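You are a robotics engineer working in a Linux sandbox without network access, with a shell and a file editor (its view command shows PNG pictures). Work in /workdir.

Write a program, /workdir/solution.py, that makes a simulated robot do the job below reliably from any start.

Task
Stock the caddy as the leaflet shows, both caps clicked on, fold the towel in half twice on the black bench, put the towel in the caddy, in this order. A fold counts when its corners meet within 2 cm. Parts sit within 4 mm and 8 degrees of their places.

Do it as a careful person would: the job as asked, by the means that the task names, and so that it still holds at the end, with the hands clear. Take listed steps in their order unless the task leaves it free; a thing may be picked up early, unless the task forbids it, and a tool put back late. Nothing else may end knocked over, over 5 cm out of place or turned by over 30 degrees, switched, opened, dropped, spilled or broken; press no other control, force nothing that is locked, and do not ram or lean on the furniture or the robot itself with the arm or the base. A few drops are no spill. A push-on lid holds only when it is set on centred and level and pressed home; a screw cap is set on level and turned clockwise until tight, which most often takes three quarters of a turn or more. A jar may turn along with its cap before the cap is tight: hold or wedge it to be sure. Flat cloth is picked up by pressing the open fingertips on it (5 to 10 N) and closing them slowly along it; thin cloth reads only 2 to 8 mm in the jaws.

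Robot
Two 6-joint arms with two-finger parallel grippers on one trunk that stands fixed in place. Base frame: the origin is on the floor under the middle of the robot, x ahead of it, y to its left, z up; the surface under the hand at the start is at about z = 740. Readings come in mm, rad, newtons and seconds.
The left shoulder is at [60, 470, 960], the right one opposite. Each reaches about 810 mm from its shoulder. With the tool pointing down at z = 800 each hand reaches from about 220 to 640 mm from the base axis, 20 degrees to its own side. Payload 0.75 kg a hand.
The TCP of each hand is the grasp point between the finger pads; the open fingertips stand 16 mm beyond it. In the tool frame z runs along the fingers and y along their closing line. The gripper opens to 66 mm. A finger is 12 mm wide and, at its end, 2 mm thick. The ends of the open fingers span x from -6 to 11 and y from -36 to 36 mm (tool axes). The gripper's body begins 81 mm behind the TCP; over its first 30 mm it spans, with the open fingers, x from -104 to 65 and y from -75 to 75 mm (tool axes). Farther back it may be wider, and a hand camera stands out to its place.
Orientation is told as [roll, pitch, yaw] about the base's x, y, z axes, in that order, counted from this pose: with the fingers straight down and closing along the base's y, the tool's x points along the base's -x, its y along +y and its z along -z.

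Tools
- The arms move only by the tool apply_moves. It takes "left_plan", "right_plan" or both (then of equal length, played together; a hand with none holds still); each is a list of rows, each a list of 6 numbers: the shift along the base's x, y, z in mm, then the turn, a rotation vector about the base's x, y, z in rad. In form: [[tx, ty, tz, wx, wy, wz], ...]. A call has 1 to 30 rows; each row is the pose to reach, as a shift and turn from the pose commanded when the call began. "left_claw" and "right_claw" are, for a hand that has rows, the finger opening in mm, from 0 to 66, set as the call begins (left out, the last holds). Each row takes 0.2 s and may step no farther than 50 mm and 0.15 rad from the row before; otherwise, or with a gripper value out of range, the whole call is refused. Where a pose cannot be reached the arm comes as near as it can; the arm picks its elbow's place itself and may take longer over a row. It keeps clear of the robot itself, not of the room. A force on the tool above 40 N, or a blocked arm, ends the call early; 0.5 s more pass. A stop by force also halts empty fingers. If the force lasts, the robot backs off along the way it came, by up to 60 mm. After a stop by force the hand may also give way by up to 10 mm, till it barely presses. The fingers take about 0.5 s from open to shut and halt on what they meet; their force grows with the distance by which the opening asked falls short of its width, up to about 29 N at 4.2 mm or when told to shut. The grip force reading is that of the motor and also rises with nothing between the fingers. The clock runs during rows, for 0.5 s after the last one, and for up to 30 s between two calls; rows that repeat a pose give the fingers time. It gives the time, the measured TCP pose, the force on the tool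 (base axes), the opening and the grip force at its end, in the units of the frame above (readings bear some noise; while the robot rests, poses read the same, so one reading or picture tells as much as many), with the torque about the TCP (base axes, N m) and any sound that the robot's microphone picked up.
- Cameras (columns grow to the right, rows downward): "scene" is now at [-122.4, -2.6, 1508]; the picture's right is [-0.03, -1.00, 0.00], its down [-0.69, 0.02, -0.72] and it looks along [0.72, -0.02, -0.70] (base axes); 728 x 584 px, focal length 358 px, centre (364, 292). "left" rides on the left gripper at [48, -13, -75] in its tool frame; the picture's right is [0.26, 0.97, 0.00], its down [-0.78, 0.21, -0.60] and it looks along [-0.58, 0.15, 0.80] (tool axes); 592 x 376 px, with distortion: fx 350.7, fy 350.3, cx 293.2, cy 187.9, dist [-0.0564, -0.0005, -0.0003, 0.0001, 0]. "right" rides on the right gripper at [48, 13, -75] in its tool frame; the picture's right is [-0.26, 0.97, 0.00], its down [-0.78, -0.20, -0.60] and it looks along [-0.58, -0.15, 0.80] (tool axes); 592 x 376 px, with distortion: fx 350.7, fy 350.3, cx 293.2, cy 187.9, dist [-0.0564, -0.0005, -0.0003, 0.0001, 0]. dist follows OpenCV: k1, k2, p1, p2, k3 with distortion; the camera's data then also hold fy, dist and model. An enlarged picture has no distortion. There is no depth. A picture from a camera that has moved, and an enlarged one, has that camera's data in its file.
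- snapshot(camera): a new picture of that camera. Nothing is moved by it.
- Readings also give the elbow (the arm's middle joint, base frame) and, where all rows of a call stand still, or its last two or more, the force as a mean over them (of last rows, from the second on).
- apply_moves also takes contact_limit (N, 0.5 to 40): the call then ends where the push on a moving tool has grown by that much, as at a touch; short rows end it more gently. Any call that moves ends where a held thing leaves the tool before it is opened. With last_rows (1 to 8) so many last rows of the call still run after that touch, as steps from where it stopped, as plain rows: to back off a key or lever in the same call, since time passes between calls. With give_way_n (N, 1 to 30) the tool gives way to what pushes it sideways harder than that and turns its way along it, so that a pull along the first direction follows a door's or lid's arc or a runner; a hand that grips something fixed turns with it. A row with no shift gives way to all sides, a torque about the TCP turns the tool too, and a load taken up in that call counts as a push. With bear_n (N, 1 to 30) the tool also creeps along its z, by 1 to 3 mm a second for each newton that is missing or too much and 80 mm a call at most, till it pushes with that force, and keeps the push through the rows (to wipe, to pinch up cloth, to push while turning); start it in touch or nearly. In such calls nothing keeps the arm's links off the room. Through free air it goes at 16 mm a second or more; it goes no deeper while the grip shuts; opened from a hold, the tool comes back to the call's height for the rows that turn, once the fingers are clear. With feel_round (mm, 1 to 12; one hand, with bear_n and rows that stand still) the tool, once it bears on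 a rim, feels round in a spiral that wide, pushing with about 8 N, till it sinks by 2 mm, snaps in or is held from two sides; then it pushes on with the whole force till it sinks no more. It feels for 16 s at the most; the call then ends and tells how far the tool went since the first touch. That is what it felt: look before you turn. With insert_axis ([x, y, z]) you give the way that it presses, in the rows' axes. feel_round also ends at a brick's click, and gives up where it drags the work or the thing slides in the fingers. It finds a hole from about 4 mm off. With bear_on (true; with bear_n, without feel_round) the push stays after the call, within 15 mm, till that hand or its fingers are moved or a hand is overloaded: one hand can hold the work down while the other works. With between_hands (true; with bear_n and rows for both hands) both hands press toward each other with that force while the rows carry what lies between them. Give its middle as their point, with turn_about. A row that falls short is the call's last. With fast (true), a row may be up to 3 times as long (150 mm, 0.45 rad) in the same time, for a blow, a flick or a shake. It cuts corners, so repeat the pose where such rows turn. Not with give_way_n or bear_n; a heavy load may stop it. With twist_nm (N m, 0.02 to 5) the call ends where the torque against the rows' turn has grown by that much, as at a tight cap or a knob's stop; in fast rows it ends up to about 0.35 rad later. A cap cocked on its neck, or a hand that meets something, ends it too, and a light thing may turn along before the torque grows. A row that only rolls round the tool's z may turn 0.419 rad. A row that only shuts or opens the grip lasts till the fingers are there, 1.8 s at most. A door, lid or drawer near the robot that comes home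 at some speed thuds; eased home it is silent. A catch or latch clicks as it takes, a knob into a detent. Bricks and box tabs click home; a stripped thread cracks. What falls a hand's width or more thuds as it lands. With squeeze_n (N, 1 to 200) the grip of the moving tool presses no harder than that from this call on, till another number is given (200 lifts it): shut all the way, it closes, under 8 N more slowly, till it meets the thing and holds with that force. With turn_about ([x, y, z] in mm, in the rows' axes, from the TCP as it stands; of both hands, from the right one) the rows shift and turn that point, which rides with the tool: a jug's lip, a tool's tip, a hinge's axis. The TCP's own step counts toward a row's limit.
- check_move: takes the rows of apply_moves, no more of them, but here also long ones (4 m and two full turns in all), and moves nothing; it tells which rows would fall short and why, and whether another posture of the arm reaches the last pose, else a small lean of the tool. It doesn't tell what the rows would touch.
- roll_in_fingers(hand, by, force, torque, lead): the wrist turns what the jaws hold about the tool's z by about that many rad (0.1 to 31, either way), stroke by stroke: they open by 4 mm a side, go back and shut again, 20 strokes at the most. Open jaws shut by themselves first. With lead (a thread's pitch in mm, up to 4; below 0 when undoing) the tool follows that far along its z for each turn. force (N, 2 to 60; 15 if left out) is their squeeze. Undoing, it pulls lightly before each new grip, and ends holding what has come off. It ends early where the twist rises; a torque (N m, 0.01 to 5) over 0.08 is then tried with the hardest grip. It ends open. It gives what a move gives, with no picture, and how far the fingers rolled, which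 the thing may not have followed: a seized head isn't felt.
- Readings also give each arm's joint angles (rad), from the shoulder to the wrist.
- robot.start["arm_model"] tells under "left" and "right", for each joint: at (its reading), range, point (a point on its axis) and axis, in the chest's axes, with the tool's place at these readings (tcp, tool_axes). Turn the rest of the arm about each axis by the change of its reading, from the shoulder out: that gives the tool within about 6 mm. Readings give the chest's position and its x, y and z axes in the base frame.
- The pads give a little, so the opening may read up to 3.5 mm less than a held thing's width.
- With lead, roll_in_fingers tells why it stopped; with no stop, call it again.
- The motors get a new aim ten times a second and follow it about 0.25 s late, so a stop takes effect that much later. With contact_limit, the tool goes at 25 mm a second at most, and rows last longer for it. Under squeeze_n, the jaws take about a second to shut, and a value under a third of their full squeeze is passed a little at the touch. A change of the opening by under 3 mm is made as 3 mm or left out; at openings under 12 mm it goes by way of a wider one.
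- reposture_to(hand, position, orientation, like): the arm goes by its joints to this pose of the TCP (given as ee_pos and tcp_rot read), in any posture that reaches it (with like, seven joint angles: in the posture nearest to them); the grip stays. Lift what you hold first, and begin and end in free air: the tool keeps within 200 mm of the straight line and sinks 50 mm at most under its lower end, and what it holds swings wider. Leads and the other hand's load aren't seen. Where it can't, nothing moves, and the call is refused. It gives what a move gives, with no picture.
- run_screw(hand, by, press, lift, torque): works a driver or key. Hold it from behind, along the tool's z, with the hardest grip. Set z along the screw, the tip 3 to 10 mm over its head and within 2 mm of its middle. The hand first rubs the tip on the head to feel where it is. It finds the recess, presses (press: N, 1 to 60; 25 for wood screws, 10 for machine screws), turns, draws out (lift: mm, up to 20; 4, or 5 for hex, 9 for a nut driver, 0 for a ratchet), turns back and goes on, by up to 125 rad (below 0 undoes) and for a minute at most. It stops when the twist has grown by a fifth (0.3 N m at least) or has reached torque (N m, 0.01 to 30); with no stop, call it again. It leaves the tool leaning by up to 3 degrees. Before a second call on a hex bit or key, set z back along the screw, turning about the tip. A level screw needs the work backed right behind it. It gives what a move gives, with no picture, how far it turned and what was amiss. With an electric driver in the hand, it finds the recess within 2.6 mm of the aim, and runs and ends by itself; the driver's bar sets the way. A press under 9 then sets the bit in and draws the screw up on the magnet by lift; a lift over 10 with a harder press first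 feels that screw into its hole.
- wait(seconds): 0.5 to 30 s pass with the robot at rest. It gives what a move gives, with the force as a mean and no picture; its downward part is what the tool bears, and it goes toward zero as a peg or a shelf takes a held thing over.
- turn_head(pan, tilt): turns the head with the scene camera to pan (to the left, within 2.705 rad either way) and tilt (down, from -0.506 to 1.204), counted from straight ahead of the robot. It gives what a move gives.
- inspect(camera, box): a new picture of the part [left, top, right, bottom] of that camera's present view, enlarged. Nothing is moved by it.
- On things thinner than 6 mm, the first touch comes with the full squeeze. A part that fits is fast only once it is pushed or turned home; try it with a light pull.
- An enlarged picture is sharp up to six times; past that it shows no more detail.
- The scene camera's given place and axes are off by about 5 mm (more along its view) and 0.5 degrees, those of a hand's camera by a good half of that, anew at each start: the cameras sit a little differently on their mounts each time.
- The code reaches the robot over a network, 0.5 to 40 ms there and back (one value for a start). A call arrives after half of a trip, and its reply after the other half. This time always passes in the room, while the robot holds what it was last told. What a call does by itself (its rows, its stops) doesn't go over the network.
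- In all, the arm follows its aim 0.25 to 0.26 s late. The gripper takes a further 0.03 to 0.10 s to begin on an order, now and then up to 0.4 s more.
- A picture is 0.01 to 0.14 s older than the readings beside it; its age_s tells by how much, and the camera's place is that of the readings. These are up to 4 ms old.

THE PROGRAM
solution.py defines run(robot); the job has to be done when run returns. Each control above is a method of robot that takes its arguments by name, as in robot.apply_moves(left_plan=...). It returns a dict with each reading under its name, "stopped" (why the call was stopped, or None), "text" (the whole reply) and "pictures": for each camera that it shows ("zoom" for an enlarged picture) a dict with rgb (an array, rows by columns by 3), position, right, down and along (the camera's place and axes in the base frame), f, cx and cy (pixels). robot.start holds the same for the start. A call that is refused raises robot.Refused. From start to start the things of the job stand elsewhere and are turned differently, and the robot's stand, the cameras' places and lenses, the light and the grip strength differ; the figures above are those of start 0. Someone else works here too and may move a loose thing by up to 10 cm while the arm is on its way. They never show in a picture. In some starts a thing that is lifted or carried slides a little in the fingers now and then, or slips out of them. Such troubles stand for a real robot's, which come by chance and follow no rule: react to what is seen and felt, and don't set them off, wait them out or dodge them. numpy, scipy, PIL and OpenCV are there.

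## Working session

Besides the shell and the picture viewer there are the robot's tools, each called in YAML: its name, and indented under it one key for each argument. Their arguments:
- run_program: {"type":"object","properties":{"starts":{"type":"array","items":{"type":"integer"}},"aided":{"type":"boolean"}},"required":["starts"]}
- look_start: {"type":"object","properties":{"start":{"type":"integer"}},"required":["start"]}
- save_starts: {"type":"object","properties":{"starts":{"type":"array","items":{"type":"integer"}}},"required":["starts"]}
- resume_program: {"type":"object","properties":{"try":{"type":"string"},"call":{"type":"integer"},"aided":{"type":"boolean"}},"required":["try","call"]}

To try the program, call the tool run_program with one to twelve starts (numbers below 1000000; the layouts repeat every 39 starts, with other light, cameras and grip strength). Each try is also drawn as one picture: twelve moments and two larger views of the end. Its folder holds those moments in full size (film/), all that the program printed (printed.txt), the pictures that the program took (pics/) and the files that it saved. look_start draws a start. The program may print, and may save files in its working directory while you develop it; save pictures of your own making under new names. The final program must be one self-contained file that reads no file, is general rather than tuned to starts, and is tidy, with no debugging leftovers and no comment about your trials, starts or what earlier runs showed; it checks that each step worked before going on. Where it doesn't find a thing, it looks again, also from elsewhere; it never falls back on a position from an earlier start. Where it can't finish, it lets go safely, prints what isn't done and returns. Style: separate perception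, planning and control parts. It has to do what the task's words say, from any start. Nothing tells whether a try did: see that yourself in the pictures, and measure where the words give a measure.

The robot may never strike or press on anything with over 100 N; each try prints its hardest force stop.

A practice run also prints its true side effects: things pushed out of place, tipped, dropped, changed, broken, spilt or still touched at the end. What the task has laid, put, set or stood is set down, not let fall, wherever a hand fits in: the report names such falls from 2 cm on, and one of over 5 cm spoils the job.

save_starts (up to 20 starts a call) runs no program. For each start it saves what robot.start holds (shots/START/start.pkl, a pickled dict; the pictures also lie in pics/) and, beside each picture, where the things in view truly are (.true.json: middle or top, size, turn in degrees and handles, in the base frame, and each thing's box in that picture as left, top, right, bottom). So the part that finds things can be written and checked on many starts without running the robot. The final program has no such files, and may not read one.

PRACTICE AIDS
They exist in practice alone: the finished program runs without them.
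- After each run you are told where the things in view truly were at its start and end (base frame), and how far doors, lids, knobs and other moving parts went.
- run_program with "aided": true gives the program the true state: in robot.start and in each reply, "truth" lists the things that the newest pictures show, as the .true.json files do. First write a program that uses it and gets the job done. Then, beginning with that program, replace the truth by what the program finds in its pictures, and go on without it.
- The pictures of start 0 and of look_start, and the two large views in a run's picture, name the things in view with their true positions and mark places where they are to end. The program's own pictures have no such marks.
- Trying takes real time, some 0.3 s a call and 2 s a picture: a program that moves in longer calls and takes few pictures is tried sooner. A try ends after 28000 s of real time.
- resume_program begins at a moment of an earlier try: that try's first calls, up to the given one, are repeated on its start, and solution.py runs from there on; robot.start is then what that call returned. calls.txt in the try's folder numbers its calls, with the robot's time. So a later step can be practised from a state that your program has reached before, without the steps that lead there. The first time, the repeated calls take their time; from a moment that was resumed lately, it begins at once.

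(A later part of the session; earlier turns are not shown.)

View /workdir/tmp/m.png

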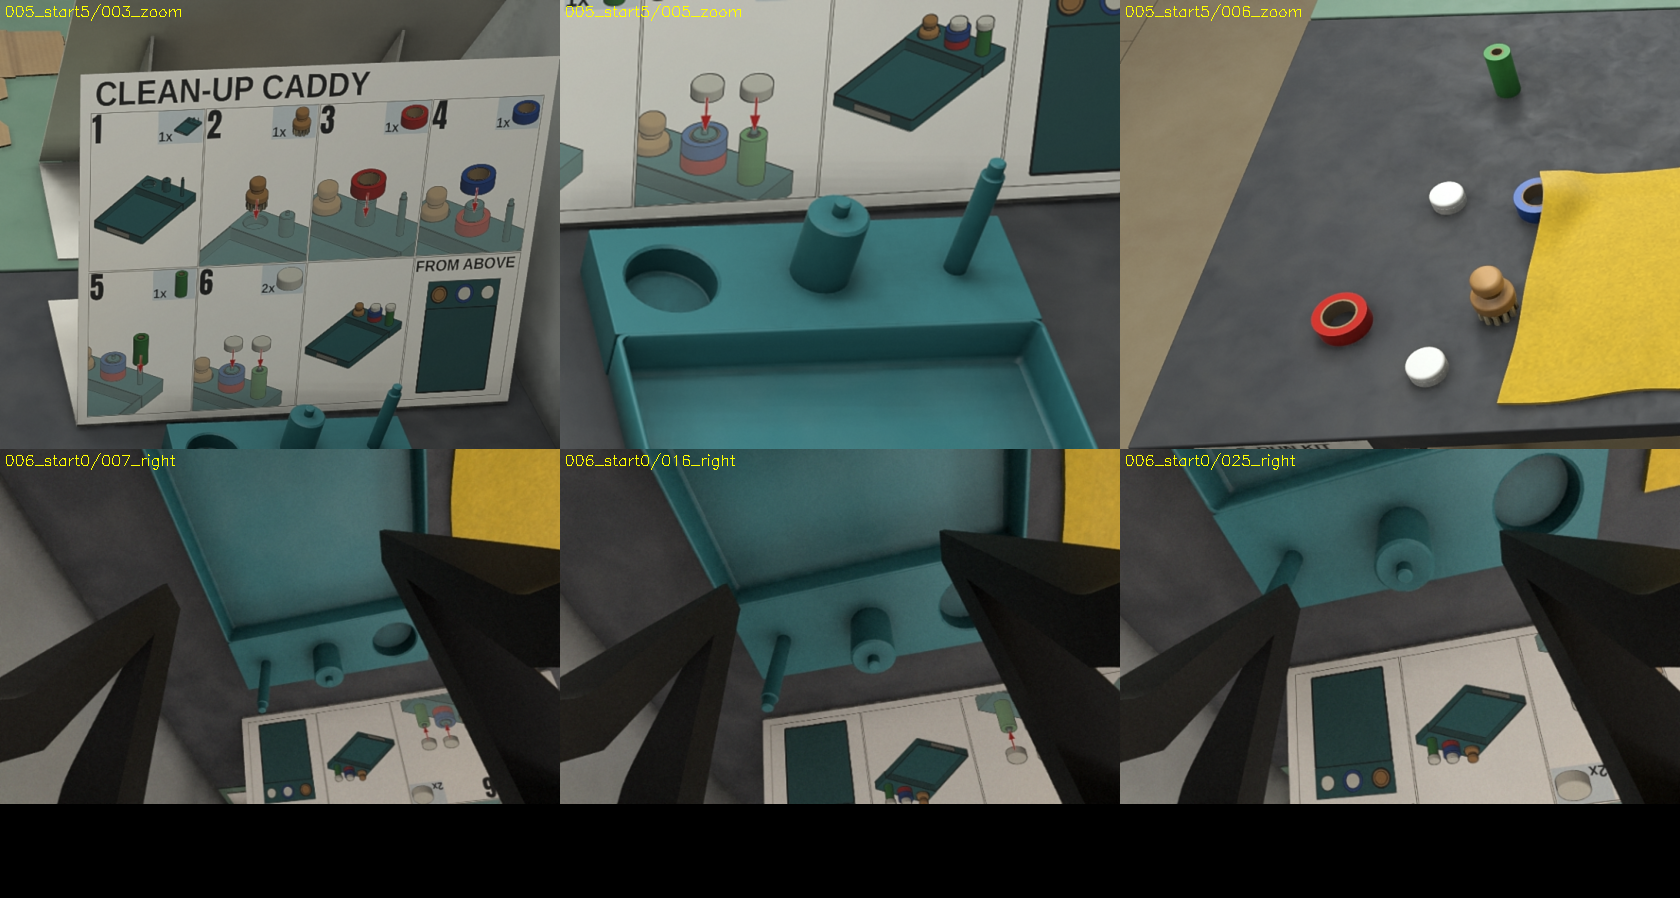

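```bash
cd /workdir; ls; ls src dev; cat mk2.sh
```

```text
__pycache__
dev
mk.sh
mk2.sh
pics
runs
shots
solution.py
src
start0
tmp
dev:
base.py
cad.py
e1.py
e2.py
e3.py
e4.py
e5.py
kin.py
mont.py
res.sh
vis.py

src:
a_geom.py
dev.py
k_kin.py
p_ctl.py
x_a.py
x_b.py
x_c.py
x_dir.py
x_fold1.py
x_lib.py
x_mid.py
x_pinch.py
x_pk.py
x_scoop.py
#!/bin/bash
cd /workdir; f=""; for a in "$@"; do f="$f src/$a.py"; done; cat $f > solution.py; python3 -m py_compile solution.py; rm -rf /tmp/var_*; date
```

```bash
cd /workdir; cat src/a_geom.py src/k_kin.py src/p_ctl.py src/dev.py
```

```text
"""Stocks the clean-up caddy, folds the towel twice and lays it in the caddy.

Lengths are in mm, angles in rad, places in the robot's base frame.
The file has four parts: geometry, perception, planning and control.
"""
import cv2
import numpy as np
from scipy.spatial.transform import Rotation

# ======================================================================
# Geometry
# ======================================================================

UP = np.array([0.0, 0.0, 1.0])
TOOL_DOWN = np.diag([-1.0, 1.0, -1.0])
SIDES = {"left": 1.0, "right": -1.0}


class Failure(Exception):
    """A step cannot be done."""


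def vec(*values):
    return np.array(values, float)


def norm(v):
    return float(np.linalg.norm(v))


def unit(v):
    return np.asarray(v, float) / max(norm(v), 1e-9)


def turn(w):
    """Rotation matrix of a rotation vector."""
    return cv2.Rodrigues(np.asarray(w, float))[0]


def turn_of(matrix):
    """Rotation vector of a rotation matrix."""
    return Rotation.from_matrix(matrix).as_rotvec()


def turn_between(a, b):
    """The smallest rotation that takes direction a to direction b."""
    axis = np.cross(unit(a), unit(b))
    return turn(unit(axis) * np.arctan2(norm(axis), unit(a) @ unit(b)))


def heading(v):
    return float(np.arctan2(v[1], v[0]))


def along(angle):
    return vec(np.cos(angle), np.sin(angle), 0.0)


def wrap(angle):
    return (angle + np.pi) % (2 * np.pi) - np.pi


def at_height(point, z):
    return vec(point[0], point[1], z)


def tool_axes(yaw, lean=0.0, roll=0.0):
    """Tool orientation: the fingers lean toward the heading yaw and close across it."""
    return turn([0, 0, yaw]) @ turn([0, -lean, 0]) @ turn([roll, 0, 0]) @ TOOL_DOWN


class Chain:
    """Kinematics of one arm, and how its soft joints trail their aim."""

    MOVING = [0, 1, 3, 4, 5, 6]

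    def __init__(self, start, side):
        model = start["arm_model"][side]
        origin, axes = np.array(start["chest position"]), np.array(start["chest axes"])
        self.home = np.array(model["at"])[self.MOVING]
        self.limits = np.array(model["range"])[self.MOVING]
        self.points = np.array(model["point"])[self.MOVING] @ axes + origin
        self.axes = [unit(a) for a in np.array(model["axis"])[self.MOVING] @ axes]
        self.tcp = np.array(model["tcp"]) @ axes + origin
        self.tool = turn(turn_of((np.array(model["tool_axes"]) @ axes).T))
        self.shoulder = self.points[1]
        self.hand_length = norm(self.tcp - self.points[4])
        self.length = norm(self.points[2] - self.shoulder) + norm(self.points[4] - self.points[2])

    def stretch(self, position, rotation):
        """How far the wrist is from the shoulder at this pose, as a share of the arm's length."""
        return norm(position - self.hand_length * rotation[:, 2] - self.shoulder) / self.length

    def forward(self, joints):
        """TCP, tool axes and Jacobian at these joint angles."""
        rot, shift, points, axes = np.eye(3), np.zeros(3), [], []
        for point, axis, angle in zip(self.points, self.axes, joints - self.home):
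            points.append(rot @ point + shift)
            axes.append(rot @ axis)
            step = turn(axis * angle)
            shift = shift + rot @ (point - step @ point)
            rot = rot @ step
        tcp, axes = rot @ self.tcp + shift, np.array(axes)
        return tcp, rot @ self.tool, np.vstack([np.cross(axes, tcp - np.array(points)).T, axes.T])

    def inverse(self, position, rotation, joints):
        """Joint angles for a pose, found from a nearby posture."""
        joints = np.array(joints, float)
        outward = position - self.hand_length * rotation[:, 2] - self.shoulder
        position = position - outward * max(0.0, 1 - 0.992 * self.length / norm(outward))
        for _ in range(25):
            tcp, axes, jacobian = self.forward(joints)
            error = np.r_[position - tcp, 200 * turn_of(rotation @ axes.T)]
            if np.abs(error).max() < 0.03:
                break
            jacobian[3:] *= 200
            step = np.linalg.solve(jacobian.T @ jacobian + 25 * np.eye(6), jacobian.T @ error)
            joints = np.clip(joints + step * min(1.0, 0.4 / np.abs(step).max()), *self.limits.T)
        return joints

    def trailing(self, position):
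        """Per joint: its sag under gravity, and half the width of its friction band."""
        radius = norm((position - self.shoulder)[:2])
        sag = vec(0, 1.5 + 0.036 * radius, 9.5, 0, 1.5, 0)
        band = vec(4.5, 0.5 + 0.024 * radius, 8.5, 2.5, 2.0, 4.0)
        return sag / 1000, band / 1000


# ======================================================================
# Control
# ======================================================================

class Arm:
    """One arm's state: what it reads, what it was told, and where it truly is."""

    def __init__(self, rig, side):
        self.rig, self.side = rig, side
        self.chain = Chain(rig.readings, side)
        self.aim = None
        self.aim_known = False
        self.skew = np.eye(3)
        self.offset = np.zeros(3)

    def read(self, name):
        return self.rig.readings[f"{self.side}_{name}"]

    @property
    def opening(self):
        return self.read("opening")

    def read_pose(self):
        rotation = Rotation.from_euler("xyz", self.read("tcp_rot")).as_matrix() @ TOOL_DOWN
        return np.array(self.read("ee_pos"), float), rotation

    def pose(self):
        """The true pose: the reading, corrected by what the hand camera last showed."""
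        position, rotation = self.read_pose()
        return position + self.offset, self.skew @ rotation

    def joints(self):
        return self.chain.inverse(*self.read_pose(), np.array(self.read("joint angles"))[Chain.MOVING])

    def guess_aim(self, pushing=0.0):
        """Reckon the commanded pose anew, after the robot changed it by itself."""
        position = self.read_pose()[0]
        joints = self.joints() - self.chain.trailing(position)[0]
        position, rotation, _ = self.chain.forward(joints)
        self.aim, self.aim_known = (position - pushing * UP, rotation), False

    def aims_for(self, poses):
        """Commands that bring the tool through these true poses despite sag and friction."""
        joints = self.joints()
        sag, band = self.chain.trailing(self.read_pose()[0])
        lag = joints - self.chain.inverse(*self.aim, joints)
        drag = np.clip((sag - lag) / band, -1, 1)
        rest = lag - (sag - band * drag)
        aims = []
        for position, rotation in poses:
            target = self.chain.inverse(position - self.offset, self.skew.T @ rotation, joints)
            drag = np.clip(drag + (target - joints) / 0.003, -1, 1)
            if self.aim_known:
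                rest = rest * np.exp(-np.abs(target - joints) / 0.05)
            sag, band = self.chain.trailing(position)
            aims.append(self.chain.forward(target - (sag - band * drag) - rest)[:2])
            joints = target
        return aims


class Rig:
    """The robot's controls, in absolute poses."""

    def __init__(self, robot):
        self.robot, self.readings = robot, robot.start
        self.calls = 0  # dev
        self.arms = {side: Arm(self, side) for side in SIDES}
        self.left, self.right = self.arms["left"], self.arms["right"]
        for arm in self.arms.values():
            arm.guess_aim()

    def call(self, control, **arguments):
        reply = getattr(self.robot, control)(**arguments)
        if "left_ee_pos" in reply:
            self.readings = reply
        dev_call(self, control, arguments, reply)  # dev
        return reply

    def anchor(self, arm):
        """Make the commanded pose known again. The hand must be in free air."""
        if arm.aim_known:
            return
        position, rotation = arm.aim
        angles = Rotation.from_matrix(rotation @ TOOL_DOWN).as_euler("xyz")
        try:
            reply = self.call("reposture_to", hand=arm.side, position=position.tolist(),
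                              orientation=angles.tolist(), like=arm.read("joint angles"))
            arm.aim_known = not reply["stopped"]
        except self.robot.Refused:
            pass

    def send(self, aims, **options):
        """Play commanded poses, a list for each arm, in calls of 30 rows at the most."""
        count = len(next(iter(aims.values())))
        for first in range(0, count, 30):
            plans = {}
            for arm, poses in aims.items():
                plans[f"{arm.side}_plan"] = [
                    np.r_[position - arm.aim[0], turn_of(rotation @ arm.aim[1].T)].tolist()
                    for position, rotation in poses[first:first + 30]]
            reply = self.call("apply_moves", **plans, **options)
            for arm, poses in aims.items():
                arm.aim = poses[min(first + 30, count) - 1]
                if reply["stopped"]:
                    arm.aim, arm.aim_known = arm.read_pose(), False
                elif "bear_n" in options or f"{arm.side} hand out of reach" in reply["text"]:
                    arm.guess_aim(options.get("bear_n", 0.0))
            if reply["stopped"] or not all(arm.aim is poses[min(first + 30, count) - 1] for arm, poses in aims.items()):
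                break
        return reply

    def follow(self, paths, speed=150.0, **options):
        """Move one or both tools through true waypoints, starting and ending gently."""
        routes = {arm: [arm.pose()] + list(path) for arm, path in paths.items()}
        lengths = np.max([[max(norm(b[0] - a[0]), 270 * norm(turn_of(b[1] @ a[1].T)), 1e-3)
                           for a, b in zip(route, route[1:])] for route in routes.values()], axis=0)
        marks = np.r_[0, np.cumsum(lengths)]
        stations, done = [], 0.0
        while done < marks[-1]:
            done = min(marks[-1], done + min(0.2 * speed, 8 + done, 4 + 0.5 * (marks[-1] - done)))
            stations.append(done)
        aims = {}
        for arm, route in routes.items():
            poses = []
            for station in stations:
                i = min(np.searchsorted(marks, station) - 1, len(lengths) - 1)
                share, (p, r), (q, s) = (station - marks[i]) / lengths[i], route[i], route[i + 1]
                poses.append((p + share * (q - p), turn(share * turn_of(s @ r.T)) @ r))
            aims[arm] = arm.aims_for(poses)
        return self.send(split_long_steps(aims), **options)

    def move(self, arm, position, rotation=None, **options):
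        rotation = arm.pose()[1] if rotation is None else rotation
        return self.follow({arm: [(position, rotation)]}, **options)

    def settle(self, targets, within=1.5, tries=4):
        """Nudge the tools till their readings are at the targets; tells the error left."""
        for attempt in range(tries + 1):
            errors = {arm: max(norm(p - arm.pose()[0]), 100 * norm(turn_of(r @ arm.pose()[1].T)))
                      for arm, (p, r) in targets.items()}
            astray = {arm: [targets[arm]] for arm in targets if errors[arm] > within}
            if not astray or attempt == tries:
                break
            self.follow(astray)
        dev_log("settled", attempt, list(errors.values()))  # dev
        return max(errors.values())

    def stay(self, arms, rows=1, **options):
        return self.send({arm: [arm.aim] * rows for arm in arms}, **options)

    def claw(self, arms, opening, rows=1, **options):
        return self.stay(arms, rows, **{f"{arm.side}_claw": float(opening) for arm in arms}, **options)


def split_long_steps(aims):
    """Put in rows wherever a step between commanded poses is too long for one row."""
    result = {arm: [] for arm in aims}
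    last = {arm: arm.aim for arm in aims}
    for row in zip(*aims.values()):
        steps = {arm: (p - last[arm][0], turn_of(r @ last[arm][1].T)) for arm, (p, r) in zip(aims, row)}
        count = 1 + int(max(max(norm(shift) / 48, norm(w) / 0.14) for shift, w in steps.values()))
        for arm, (shift, w) in steps.items():
            p, r = last[arm]
            result[arm] += [(p + shift * k / count, turn(w * k / count) @ r) for k in range(1, count + 1)]
            last[arm] = result[arm][-1]
    return result


import json, pickle, time, os
_LOG = None
TRUTH = []
def dev_log(*a):
    global _LOG
    if _LOG is None: _LOG = open('log.txt', 'w')
    def f(x):
        if isinstance(x, (np.ndarray, float, np.floating)): return np.round(x, 1 if np.abs(x).max(initial=0) > 20 else 2).tolist()
        if isinstance(x, (list, tuple)): return [f(y) for y in x]
        return x
    print(*[f(x) for x in a], file=_LOG, flush=True)
def dev_call(rig, control, arguments, reply):
    rig.calls += 1
    if 'truth' in reply: TRUTH[:] = reply['truth']
    if 'left_ee_pos' in reply:
        extra = [l for l in reply['text'].split('\n') if not l.startswith(('left_', 'right_', 'chest', 'head', 'time', 'left j', 'right j', 'stops so'))]
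        opts = {k: v for k, v in arguments.items() if not k.endswith('plan') and k not in ('like', 'position', 'orientation')}
        hs = [h for h in SIDES if h + '_plan' in arguments or arguments.get('hand') == h]
        dev_log(' #', rig.calls, reply['time_s'], control[:5], *[x for h in hs for x in (h[0].upper(), reply[h + '_ee_pos'], 'F', reply[h + '_force'], 'op', reply[h + '_opening'])], opts or '', extra or '')
    for name, pic in reply.get('pictures', {}).items():
        os.makedirs('p', exist_ok=True)
        cv2.imwrite(f'p/{rig.calls:03d}_{name}.png', pic['rgb'][:, :, ::-1])
        d = {k: np.asarray(v).tolist() for k, v in pic.items() if k != 'rgb'}
        d['readings'] = {k: v for k, v in rig.readings.items() if k.startswith(('left_', 'right_'))}
        d['camera'] = arguments.get('camera'); d['truth'] = reply.get('truth')
        json.dump(d, open(f'p/{rig.calls:03d}_{name}.json', 'w'))
def truth(name, key=None): return [t for t in TRUTH if t['name'] == name and (key is None or key in t)]
def variant(n, tag):
    for i in range(999):
        try: os.makedirs(f'/tmp/var_{tag}/{i}'); return i % n
        except FileExistsError: pass
def dev_zoom(rig, pts):
    c = rig.robot.start['pictures'].get('scene') or rig.call('snapshot', camera='scene')['pictures']['scene']
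    d = np.array(pts, float) - c['position']; z = d @ c['along']
    u = np.stack([c['cx'] + c['f'] * (d @ c['right']) / z, c['cy'] + c['f'] * (d @ c['down']) / z], -1)
    rig.call('inspect', camera='scene', box=[int(x) for x in (*np.maximum(u.min(0), 0), *np.minimum(u.max(0), (728, 584)))])
```

```bash
cd /workdir; cat src/x_lib.py src/x_pk.py src/x_c.py
```

```text
def corners(rig,tag=''):
    rig.call('snapshot',camera='scene')
    if not truth('towel'): rig.call('snapshot',camera='scene')
    t=truth('towel')[0]; C=np.array(t['own_corners']); dev_log('TOWEL',tag,C,t['top_z'],t['lies_open']); return C
def TIP(r): return r@vec(2.5+8.5*np.clip(-r[2,0]*6,-1,1),0,16)
def tips(rig,paths,**o): return rig.follow({a:[(p-TIP(r),r) for p,r in path] for a,path in paths.items()},**o)
def pinch(rig,spots,op,force,slow=6,top=746,need=1.5):
    A=list(spots); G={a:at_height(p,top+8)-TIP(r) for a,(p,r) in spots.items()}; O={a:spots[a][1] for a in A}
    rig.follow({a:[(G[a]+40*UP,O[a]),(G[a],O[a])] for a in A},**{a.side+'_claw':op for a in A})
    rig.settle({a:(G[a],O[a]) for a in A})
    rig.follow({a:[(G[a]-7*UP,O[a])] for a in A})
    rig.stay(A,6,bear_n=force,insert_axis=[0,0,-1]); T={a:a.pose()[0] for a in A}
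    if len(A)==1: rig.call('snapshot',camera='right')
    rig.claw(A,0,8,bear_n=force,squeeze_n=slow,insert_axis=[0,0,-1]); rig.claw(A,0,1,squeeze_n=200)
    P={a:a.pose()[0] for a in A}
    rig.follow({a:[(P[a]+[0,0,30],O[a])] for a in A},speed=60)
    dev_log('RES pinch',[(T[a]-G[a]).round() for a in A],[(P[a]-T[a]).round() for a in A],'op',[a.opening for a in A])
    for a in A: rig.anchor(a)
    return min(a.opening for a in A)>need
def lay(rig,ends,length,d,tilt,base,top,extra=40):
    paths={}
    for a,(e,r) in ends.items():
        w=np.cross(d,UP)*-tilt; P=[]
        for t in np.linspace(0,1,12):
            h=(length+10)*(1-t)**1.25; P.append((at_height(e-d*(length+extra)*(1-t),base+top+h),turn(w*t)@r))
        paths[a]=P
    tips(rig,{a:P[:1] for a,P in paths.items()},speed=100); rig.stay(list(ends),5)
    C=corners(rig,'hang'); m=C.mean(0); dev_zoom(rig,[m+[-100,230,-20],m+[-100,-230,-20],m+[100,230,230],m+[100,-230,230]])
    tips(rig,{a:P[1:] for a,P in paths.items()},speed=80)
    return C
def away(rig,A,d,op=24):
    rig.claw(A,op,2)
    for i in range(2):
        if not rig.follow({a:[(a.pose()[0]+d*10+[0,0,60],a.pose()[1])] for a in A},speed=80)['stopped']: break
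    for a in A: rig.anchor(a)
    rig.follow({a:[(vec(330,SIDES[a.side]*420,980),tool_axes(0))] for a in A})
def spread(C): return round(max(norm((a-b)[:2]) for a in C for b in C))
def clear_parts(rig):
    L=rig.left; k=0
    rig.call('snapshot',camera='scene')
    for t in sorted([t for t in TRUTH if 'size' in t and 'centre' in t and t['name'] not in('caddy','leaflet')],key=lambda t:-t['size'][2]):
        c=np.array(t['centre'])
        if 300<c[0]<560 and c[1]<470:
            r=tool_axes(0); g=at_height(c,740+max(20,t['size'][2]-15)); h=vec(290+70*k,520,g[2]+1); k+=1
            rig.follow({L:[(g+90*UP,r),(g,r)]},left_claw=66,speed=240); rig.claw([L],0,2)
            rig.follow({L:[(g+75*UP,r),(h+75*UP,r),(h,r)]},speed=240); rig.claw([L],66,1); rig.move(L,h+80*UP,speed=240)
def first_fold(rig,sign,y0,off=4.5,skew=0):
    A=list(rig.arms.values()); L,R=rig.left,rig.right; sg={L:1,R:-1}; X=vec(1,0,0); dg=np.radians
    rig.follow({a:[(vec(380,SIDES[a.side]*300,930),tool_axes(0))] for a in A},speed=200)
    C=corners(rig); mid={L:(C[0]+C[3])/2,R:(C[1]+C[2])/2}; n=unit(mid[L]-mid[R]); yaw=heading(n)-np.pi/2
    S={a:(mid[a]-sg[a]*n*16-(sign*off+sg[a]*skew)*X,tool_axes(yaw-sg[a]*np.pi/2)) for a in A}
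    if not pinch(rig,S,54,9): return
    tips(rig,{a:[(at_height(S[a][0],900),S[a][1])] for a in A},speed=80)
    w=norm(S[L][0]-S[R][0])/2
    lay(rig,{a:(vec(485 if sign>0 else 370,y0+sg[a]*w,0),turn([0,-dg(15)*(sign<0),0])@tool_axes(-sg[a]*np.pi/2,dg(32)*(a is R))) for a in A},135,X*sign,0 if sign>0 else dg(10),740,12,25)
    away(rig,A,X*sign); C=corners(rig); dev_zoom(rig,[[300,y0+240,740],[300,y0-240,740],[540,y0+240,760],[540,y0-240,760]])
    dev_log('RES F1',C[3]-C[0],C[2]-C[1],'at',C[0],C[1]); return C
dg=np.radians; X=vec(1,0,0); Y=vec(0,1,0)
def clear2(rig):
    L=rig.left; k=0
    rig.call('snapshot',camera='scene')
    for t in sorted([t for t in TRUTH if 'size' in t and 'centre' in t and t['name'] not in('caddy','leaflet')],key=lambda t:-t['size'][2]):
        c=np.array(t['centre'])
        if 315<c[0]<560 and c[1]<385:
            r=tool_axes(0); g=at_height(c,740+max(20,t['size'][2]-15)); h=vec(400+70*k,490,g[2]+1); k+=1
            rig.follow({L:[(g+90*UP,r),(g,r)]},left_claw=66,speed=240); rig.claw([L],0,2)
            rig.follow({L:[(g+75*UP,r),(h+75*UP,r),(h,r)]},speed=240); rig.claw([L],66,1); rig.move(L,h+80*UP,speed=240)
def fold1(rig,y0,off,t0,t1,top=12,extra=25,xc=370):
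    A=list(rig.arms.values()); L,R=rig.left,rig.right; sg={L:1,R:-1}
    rig.follow({a:[(vec(380,SIDES[a.side]*300,930),tool_axes(0))] for a in A},speed=240)
    C=corners(rig); mid={L:(C[0]+C[3])/2,R:(C[1]+C[2])/2}; n=unit(mid[L]-mid[R]); yaw=heading(n)-np.pi/2
    S={a:(mid[a]-sg[a]*n*16+off*X,tool_axes(yaw-sg[a]*np.pi/2)) for a in A}
    if not pinch(rig,S,54,9): return
    tips(rig,{a:[(at_height(S[a][0],900),S[a][1])] for a in A},speed=80)
    w=norm(S[L][0]-S[R][0])/2
    lay(rig,{a:(vec(xc,y0+sg[a]*w,0),turn([0,-dg(t0),0])@tool_axes(-sg[a]*np.pi/2)) for a in A},135,-X,dg(t1),740,top,extra)
    away(rig,A,-X); C=corners(rig); dev_zoom(rig,[[300,y0+240,740],[300,y0-240,740],[540,y0+240,760],[540,y0-240,760]])
    dev_log('RES F1',(C[3]-C[0])[:2],(C[2]-C[1])[:2],'at',C[0],C[1]); return C
def need_lean(arm,p,yaw,roll=0,most=0.955):
    for l in np.arange(0,1,0.02):
        r=tool_axes(yaw,l,roll)
        if arm.chain.stretch(p-TIP(r),r)<most: break
    return l
def fold2(rig,C,op=60,reach=46,inset=55,rho=6,rise=90,end=12,back=20):
    L=rig.left; n=unit(C[0]+C[3]-C[1]-C[2]); d=np.cross(UP,n); y=heading(n)-np.pi/2
    e=(C[0]+C[3])/2+d*inset; t=(C[1]+C[2])/2+d*inset
    r=turn(np.cross(UP,n)*dg(rho))@tool_axes(y)
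    if not pinch(rig,{L:(e+n*(op/2-reach),r)},op,12,top=750): return
    p=L.pose()[0]+TIP(r); E=at_height(t+n*(reach+back),758+end); P=[]; lean=need_lean(L,E,y)
    for s in np.linspace(.05,1,20):
        q=p+(E-p)*s; q[2]=np.interp(s,[0,.2,.5,.88,1],[p[2],750+rise,750+rise,758+end+4,758+end]); P.append((q,tool_axes(y,lean*s)))
    tips(rig,{L:P},speed=90)
    rig.claw([L],30,2)
    p,r=L.pose(); rig.follow({L:[(p-n*30,r),(p-n*30+60*UP,r)]},speed=60)
    away(rig,[L],X*0); H=corners(rig); m=H.mean(0); dev_zoom(rig,[m+[-190,240,-20],m+[-190,-40,-20],m+[40,240,20],m+[40,-40,20]])
    dev_log('RES F2',round(lean,2),spread(H),(H-H[1])[[0,2,3],:2],'at',H[1]); return H,n
def straddle(rig,H,n,op,depth,force,slow,lean=0):
    R=rig.right; u=unit(n+np.cross(UP,n)); K=H.mean(0); r=tool_axes(heading(u),dg(lean))
    rig.follow({R:[(at_height(K,900),r)]},speed=240)
    G=at_height(K+u*depth,746)-TIP(r)
    rig.follow({R:[(G+50*UP,r),(G+28*UP,r)]},right_claw=op); rig.settle({R:(G+28*UP,r)})
    rig.follow({R:[(G-4*UP,r)]},speed=60); rig.stay([R],4,bear_n=force,insert_axis=[0,0,-1]); T=R.pose()[0]; rig.call('snapshot',camera='right')
    rig.claw([R],0,8,bear_n=force,squeeze_n=slow,insert_axis=[0,0,-1]); rig.claw([R],0,1,squeeze_n=200); rig.call('snapshot',camera='right')
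    P=R.pose()[0]; rig.follow({R:[(P+[0,0,40],r)]},speed=60); rig.anchor(R)
    Q=corners(rig)-R.pose()[0]-TIP(r); dev_log('RES str',(T-G).round(),'op',R.opening,(Q@np.array([u,np.cross(UP,u),UP]).T).round()); rig.call('snapshot',camera='right')
    return u,r
DOWN=[0,0,-1]
def flap_grip(rig,arm,edge,inward,op,reach,rho,force,sweep,slow=6,rows=8,pics=False):
    y=heading(inward)-np.pi/2
    if np.cos(y-heading(edge-arm.chain.shoulder))<0: y+=np.pi
    r=turn(np.cross(inward,UP)*dg(rho))@tool_axes(y); half=r[:,1]*np.sign(r[:,1]@inward)*op/2
    outer=at_height(edge+inward*(reach-op*np.cos(dg(rho))),740); G=outer+half-TIP(r)
    rig.follow({arm:[(G+70*UP,r),(G+26*UP,r)]},**{arm.side+'_claw':op},speed=240); rig.settle({arm:(G+26*UP,r)},2,2)
    rig.follow({arm:[(G,r)]},speed=60); rig.stay([arm],4,bear_n=force,insert_axis=DOWN); T=arm.pose()[0]
    p,q=arm.aim; rig.send({arm:[(p+inward*sweep*min(1,k/rows),q) for k in range(1,9)]},bear_n=force,insert_axis=DOWN,squeeze_n=slow,**{arm.side+'_claw':0}); o=arm.opening
    rig.claw([arm],0,2,squeeze_n=200,bear_n=force,insert_axis=DOWN); P=arm.pose()[0]
    if pics: rig.call('snapshot',camera=arm.side)
    dev_log('RES g',(T-G).round(),(P-T).round(),'op',o,arm.opening)
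    return r
def fold1(rig,y0,t0,t1,top=12,xc=370):
    A=list(rig.arms.values()); L,R=rig.left,rig.right; sg={L:1,R:-1}
    rig.follow({a:[(vec(380,SIDES[a.side]*300,930),tool_axes(0))] for a in A},speed=240)
    C=corners(rig); mid={L:(C[0]+C[3])/2,R:(C[1]+C[2])/2}; n=unit(mid[L]-mid[R]); yaw=heading(n)-np.pi/2
    S={a:(mid[a]-sg[a]*n*16,tool_axes(yaw-sg[a]*np.pi/2)) for a in A}
    if not pinch(rig,S,54,9): return
    w=norm(S[L][0]-S[R][0])/2; paths={}
    for a in A:
        e=vec(xc,y0+sg[a]*w,0); r=turn([0,-dg(t0),0])@tool_axes(-sg[a]*np.pi/2); P=[(at_height(S[a][0],900),S[a][1])]
        for t in np.linspace(0,1,12): P.append((at_height(e+X*155*(1-t),740+top+145*(1-t)**1.25),turn([0,-dg(t1)*t,0])@r))
        paths[a]=P
    tips(rig,{a:P[:2] for a,P in paths.items()},speed=120); tips(rig,{a:P[2:] for a,P in paths.items()},speed=80)
    rig.claw(A,24,2); rig.follow({a:[(a.pose()[0]-X*20,a.pose()[1]),(a.pose()[0]-X*25+45*UP,a.pose()[1]),(vec(380,SIDES[a.side]*380,930),tool_axes(0))] for a in A},speed=180)
    D=corners(rig); dev_zoom(rig,[[300,y0+240,740],[300,y0-240,740],[540,y0+240,760],[540,y0-240,760]])
    dev_log('RES F1',(D[3]-D[0])[:2],(D[2]-D[1])[:2]); return D
def fold2(rig,C,sweep,slow,prof,end,op2,back=17,op=60,reach=46,inset=45,rho=6,force=10):
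    L=rig.left; n=unit(C[0]+C[3]-C[1]-C[2]); d=np.cross(UP,n); y=heading(n)-np.pi/2
    e=(C[0]+C[3])/2+d*inset
    r=flap_grip(rig,L,e,-n,op,reach,rho,force,sweep,slow)
    p=L.pose()[0]+TIP(r); rig.follow({L:[(L.pose()[0]+25*UP-8*n,r)]},speed=60); rig.anchor(L)
    C1=corners(rig); t=(C1[1]+C1[2])/2+d*inset
    E=at_height(t+n*(reach+back),758+end); P=[]; lean=need_lean(L,E,y); r2=tool_axes(y,lean)
    for s in np.linspace(.07,1,20):
        q=p+(E-p)*s; q[2]=np.interp(s,[0,.2,.5,.88,1],[p[2],750+prof[0],750+prof[0],758+end+prof[1],758+end]); P.append((q,turn(s*turn_of(r2@r.T))@r))
    tips(rig,{L:P[:14]},speed=100); C2=corners(rig); tips(rig,{L:P[14:]},speed=100); C3=corners(rig); err=L.pose()[0]+TIP(r2)-E; rig.claw([L],op2,2)
    p,r=L.pose(); rig.follow({L:[(p-n*30,r),(p-n*30+60*UP,r),(vec(330,420,980),tool_axes(0))]},speed=120)
    H=corners(rig); m=H.mean(0); dev_zoom(rig,[m+[-190,240,-20],m+[-190,-40,-20],m+[40,240,20],m+[40,-40,20]])
    dev_log('RES F2',spread(H),(H-H[1])[[0,2,3],:2],'mv',[(b[1]-a[1])[:2] for a,b in zip([C,C1,C2,C3],[C1,C2,C3,H])],'err',err.round()); return H,n
def stow(rig,H,n,c,inset,reach,rho,force,sweep,iron):
    R=rig.right; d=np.cross(UP,n); K=at_height(H.mean(0),740); K=K+n*min((H-K)@n)*.6
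    r=flap_grip(rig,R,K+d*inset,n,66,reach,rho,force,sweep,pics=True); p=R.pose()[0]+TIP(r)
    tips(rig,{R:[(p+n*10+40*UP,r)]},speed=60); rig.anchor(R)
    r2=tool_axes(-np.pi/2); E=c+[-100+reach,inset-66,14]
    P=[(E+X*140*(1-t)+UP*165*(1-t)**1.25,r2) for t in np.linspace(0,1,12)]
    tips(rig,{R:[(p+n*45+120*UP,r),(p+n*50+220*UP-X*30,r),(P[0][0]+55*UP-X*10,r2)]},speed=110)
    Q=corners(rig); dev_log('RES hang',R.opening,(Q[:,2]-R.pose()[0][2]).round()); dev_zoom(rig,[c+[-120,150,0],c+[-120,-150,0],c+[200,150,300],c+[200,-150,300]])
    tips(rig,{R:P},speed=80); rig.claw([R],48,2); p=R.pose()[0]; Z=lambda x,h,y=0:at_height(p+X*x+Y*y,c[2]+16+h)
    rig.follow({R:[(Z(0,30),r2),(Z(-40,34),r2),(Z(-40,75),r2)]},speed=100); H=corners(rig); dev_log('RES t0',spread(H),(H-H[1])[[0,2,3]].round())
    kind,a,b=iron
    if kind=='press':
        rig.follow({R:[(Z(a,70),r2),(Z(a,24),r2)]},right_claw=b); rig.stay([R],6,bear_n=8,insert_axis=DOWN)
    if kind=='spread':
        r2=tool_axes(0); rig.follow({R:[(Z(a,70),r2),(Z(a,24),r2)]},right_claw=4); rig.stay([R],5,bear_n=b,insert_axis=DOWN); rig.claw([R],66,4,bear_n=b,insert_axis=DOWN)
    if kind=='stroke':
        rig.follow({R:[(Z(25,70),r2),(Z(15,a),r2),(Z(-35,a,b),r2)]},right_claw=4,speed=60)
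    rig.follow({R:[(R.pose()[0]+70*UP,r2),(vec(300,-100,1000),tool_axes(0))]},speed=150); H=corners(rig)
    dev_log('RES tray',spread(H),(H[1]-c).round(),(H-H[1])[[0,2,3]].round()); dev_zoom(rig,[c+[-130,130,0],c+[-130,-130,0],c+[200,130,100],c+[200,-130,100]])
def run(robot):
  try:
    rig=Rig(robot); v=variant(12,'f'); dev_log('VARIANT',v)
    for a in rig.arms.values(): rig.anchor(a)
    F1=[(25,20),(25,10)][v%2]
    F2=[(16,6,(80,4),12,30),(16,12,(60,4),12,44),(16,12,(80,30),12,44),(16,12,(60,20),20,44)][v//2]
    ST=[(55,54,15,12,22,('press',-10,40)),(55,54,15,12,22,('spread',-25,6)),(55,54,15,12,22,('stroke',22,0)),(55,54,15,12,22,('stroke',18,-25)),(80,54,15,12,22,('press',-25,10)),(80,54,15,12,22,('spread',-25,6)),(95,54,15,12,22,('stroke',22,0)),(55,50,12,12,22,('spread',-20,12))][v]
    dev_log('RES',F1,F2,ST)
    clear2(rig); clear2(rig); C=fold1(rig,125,*F1)
    if C is None: return
    H,n=fold2(rig,C,*F2); stow(rig,H,n,vec(410,-375,744),*ST)
  except Exception:
    import traceback; dev_log('RES ERR',traceback.format_exc()[-600:])
```

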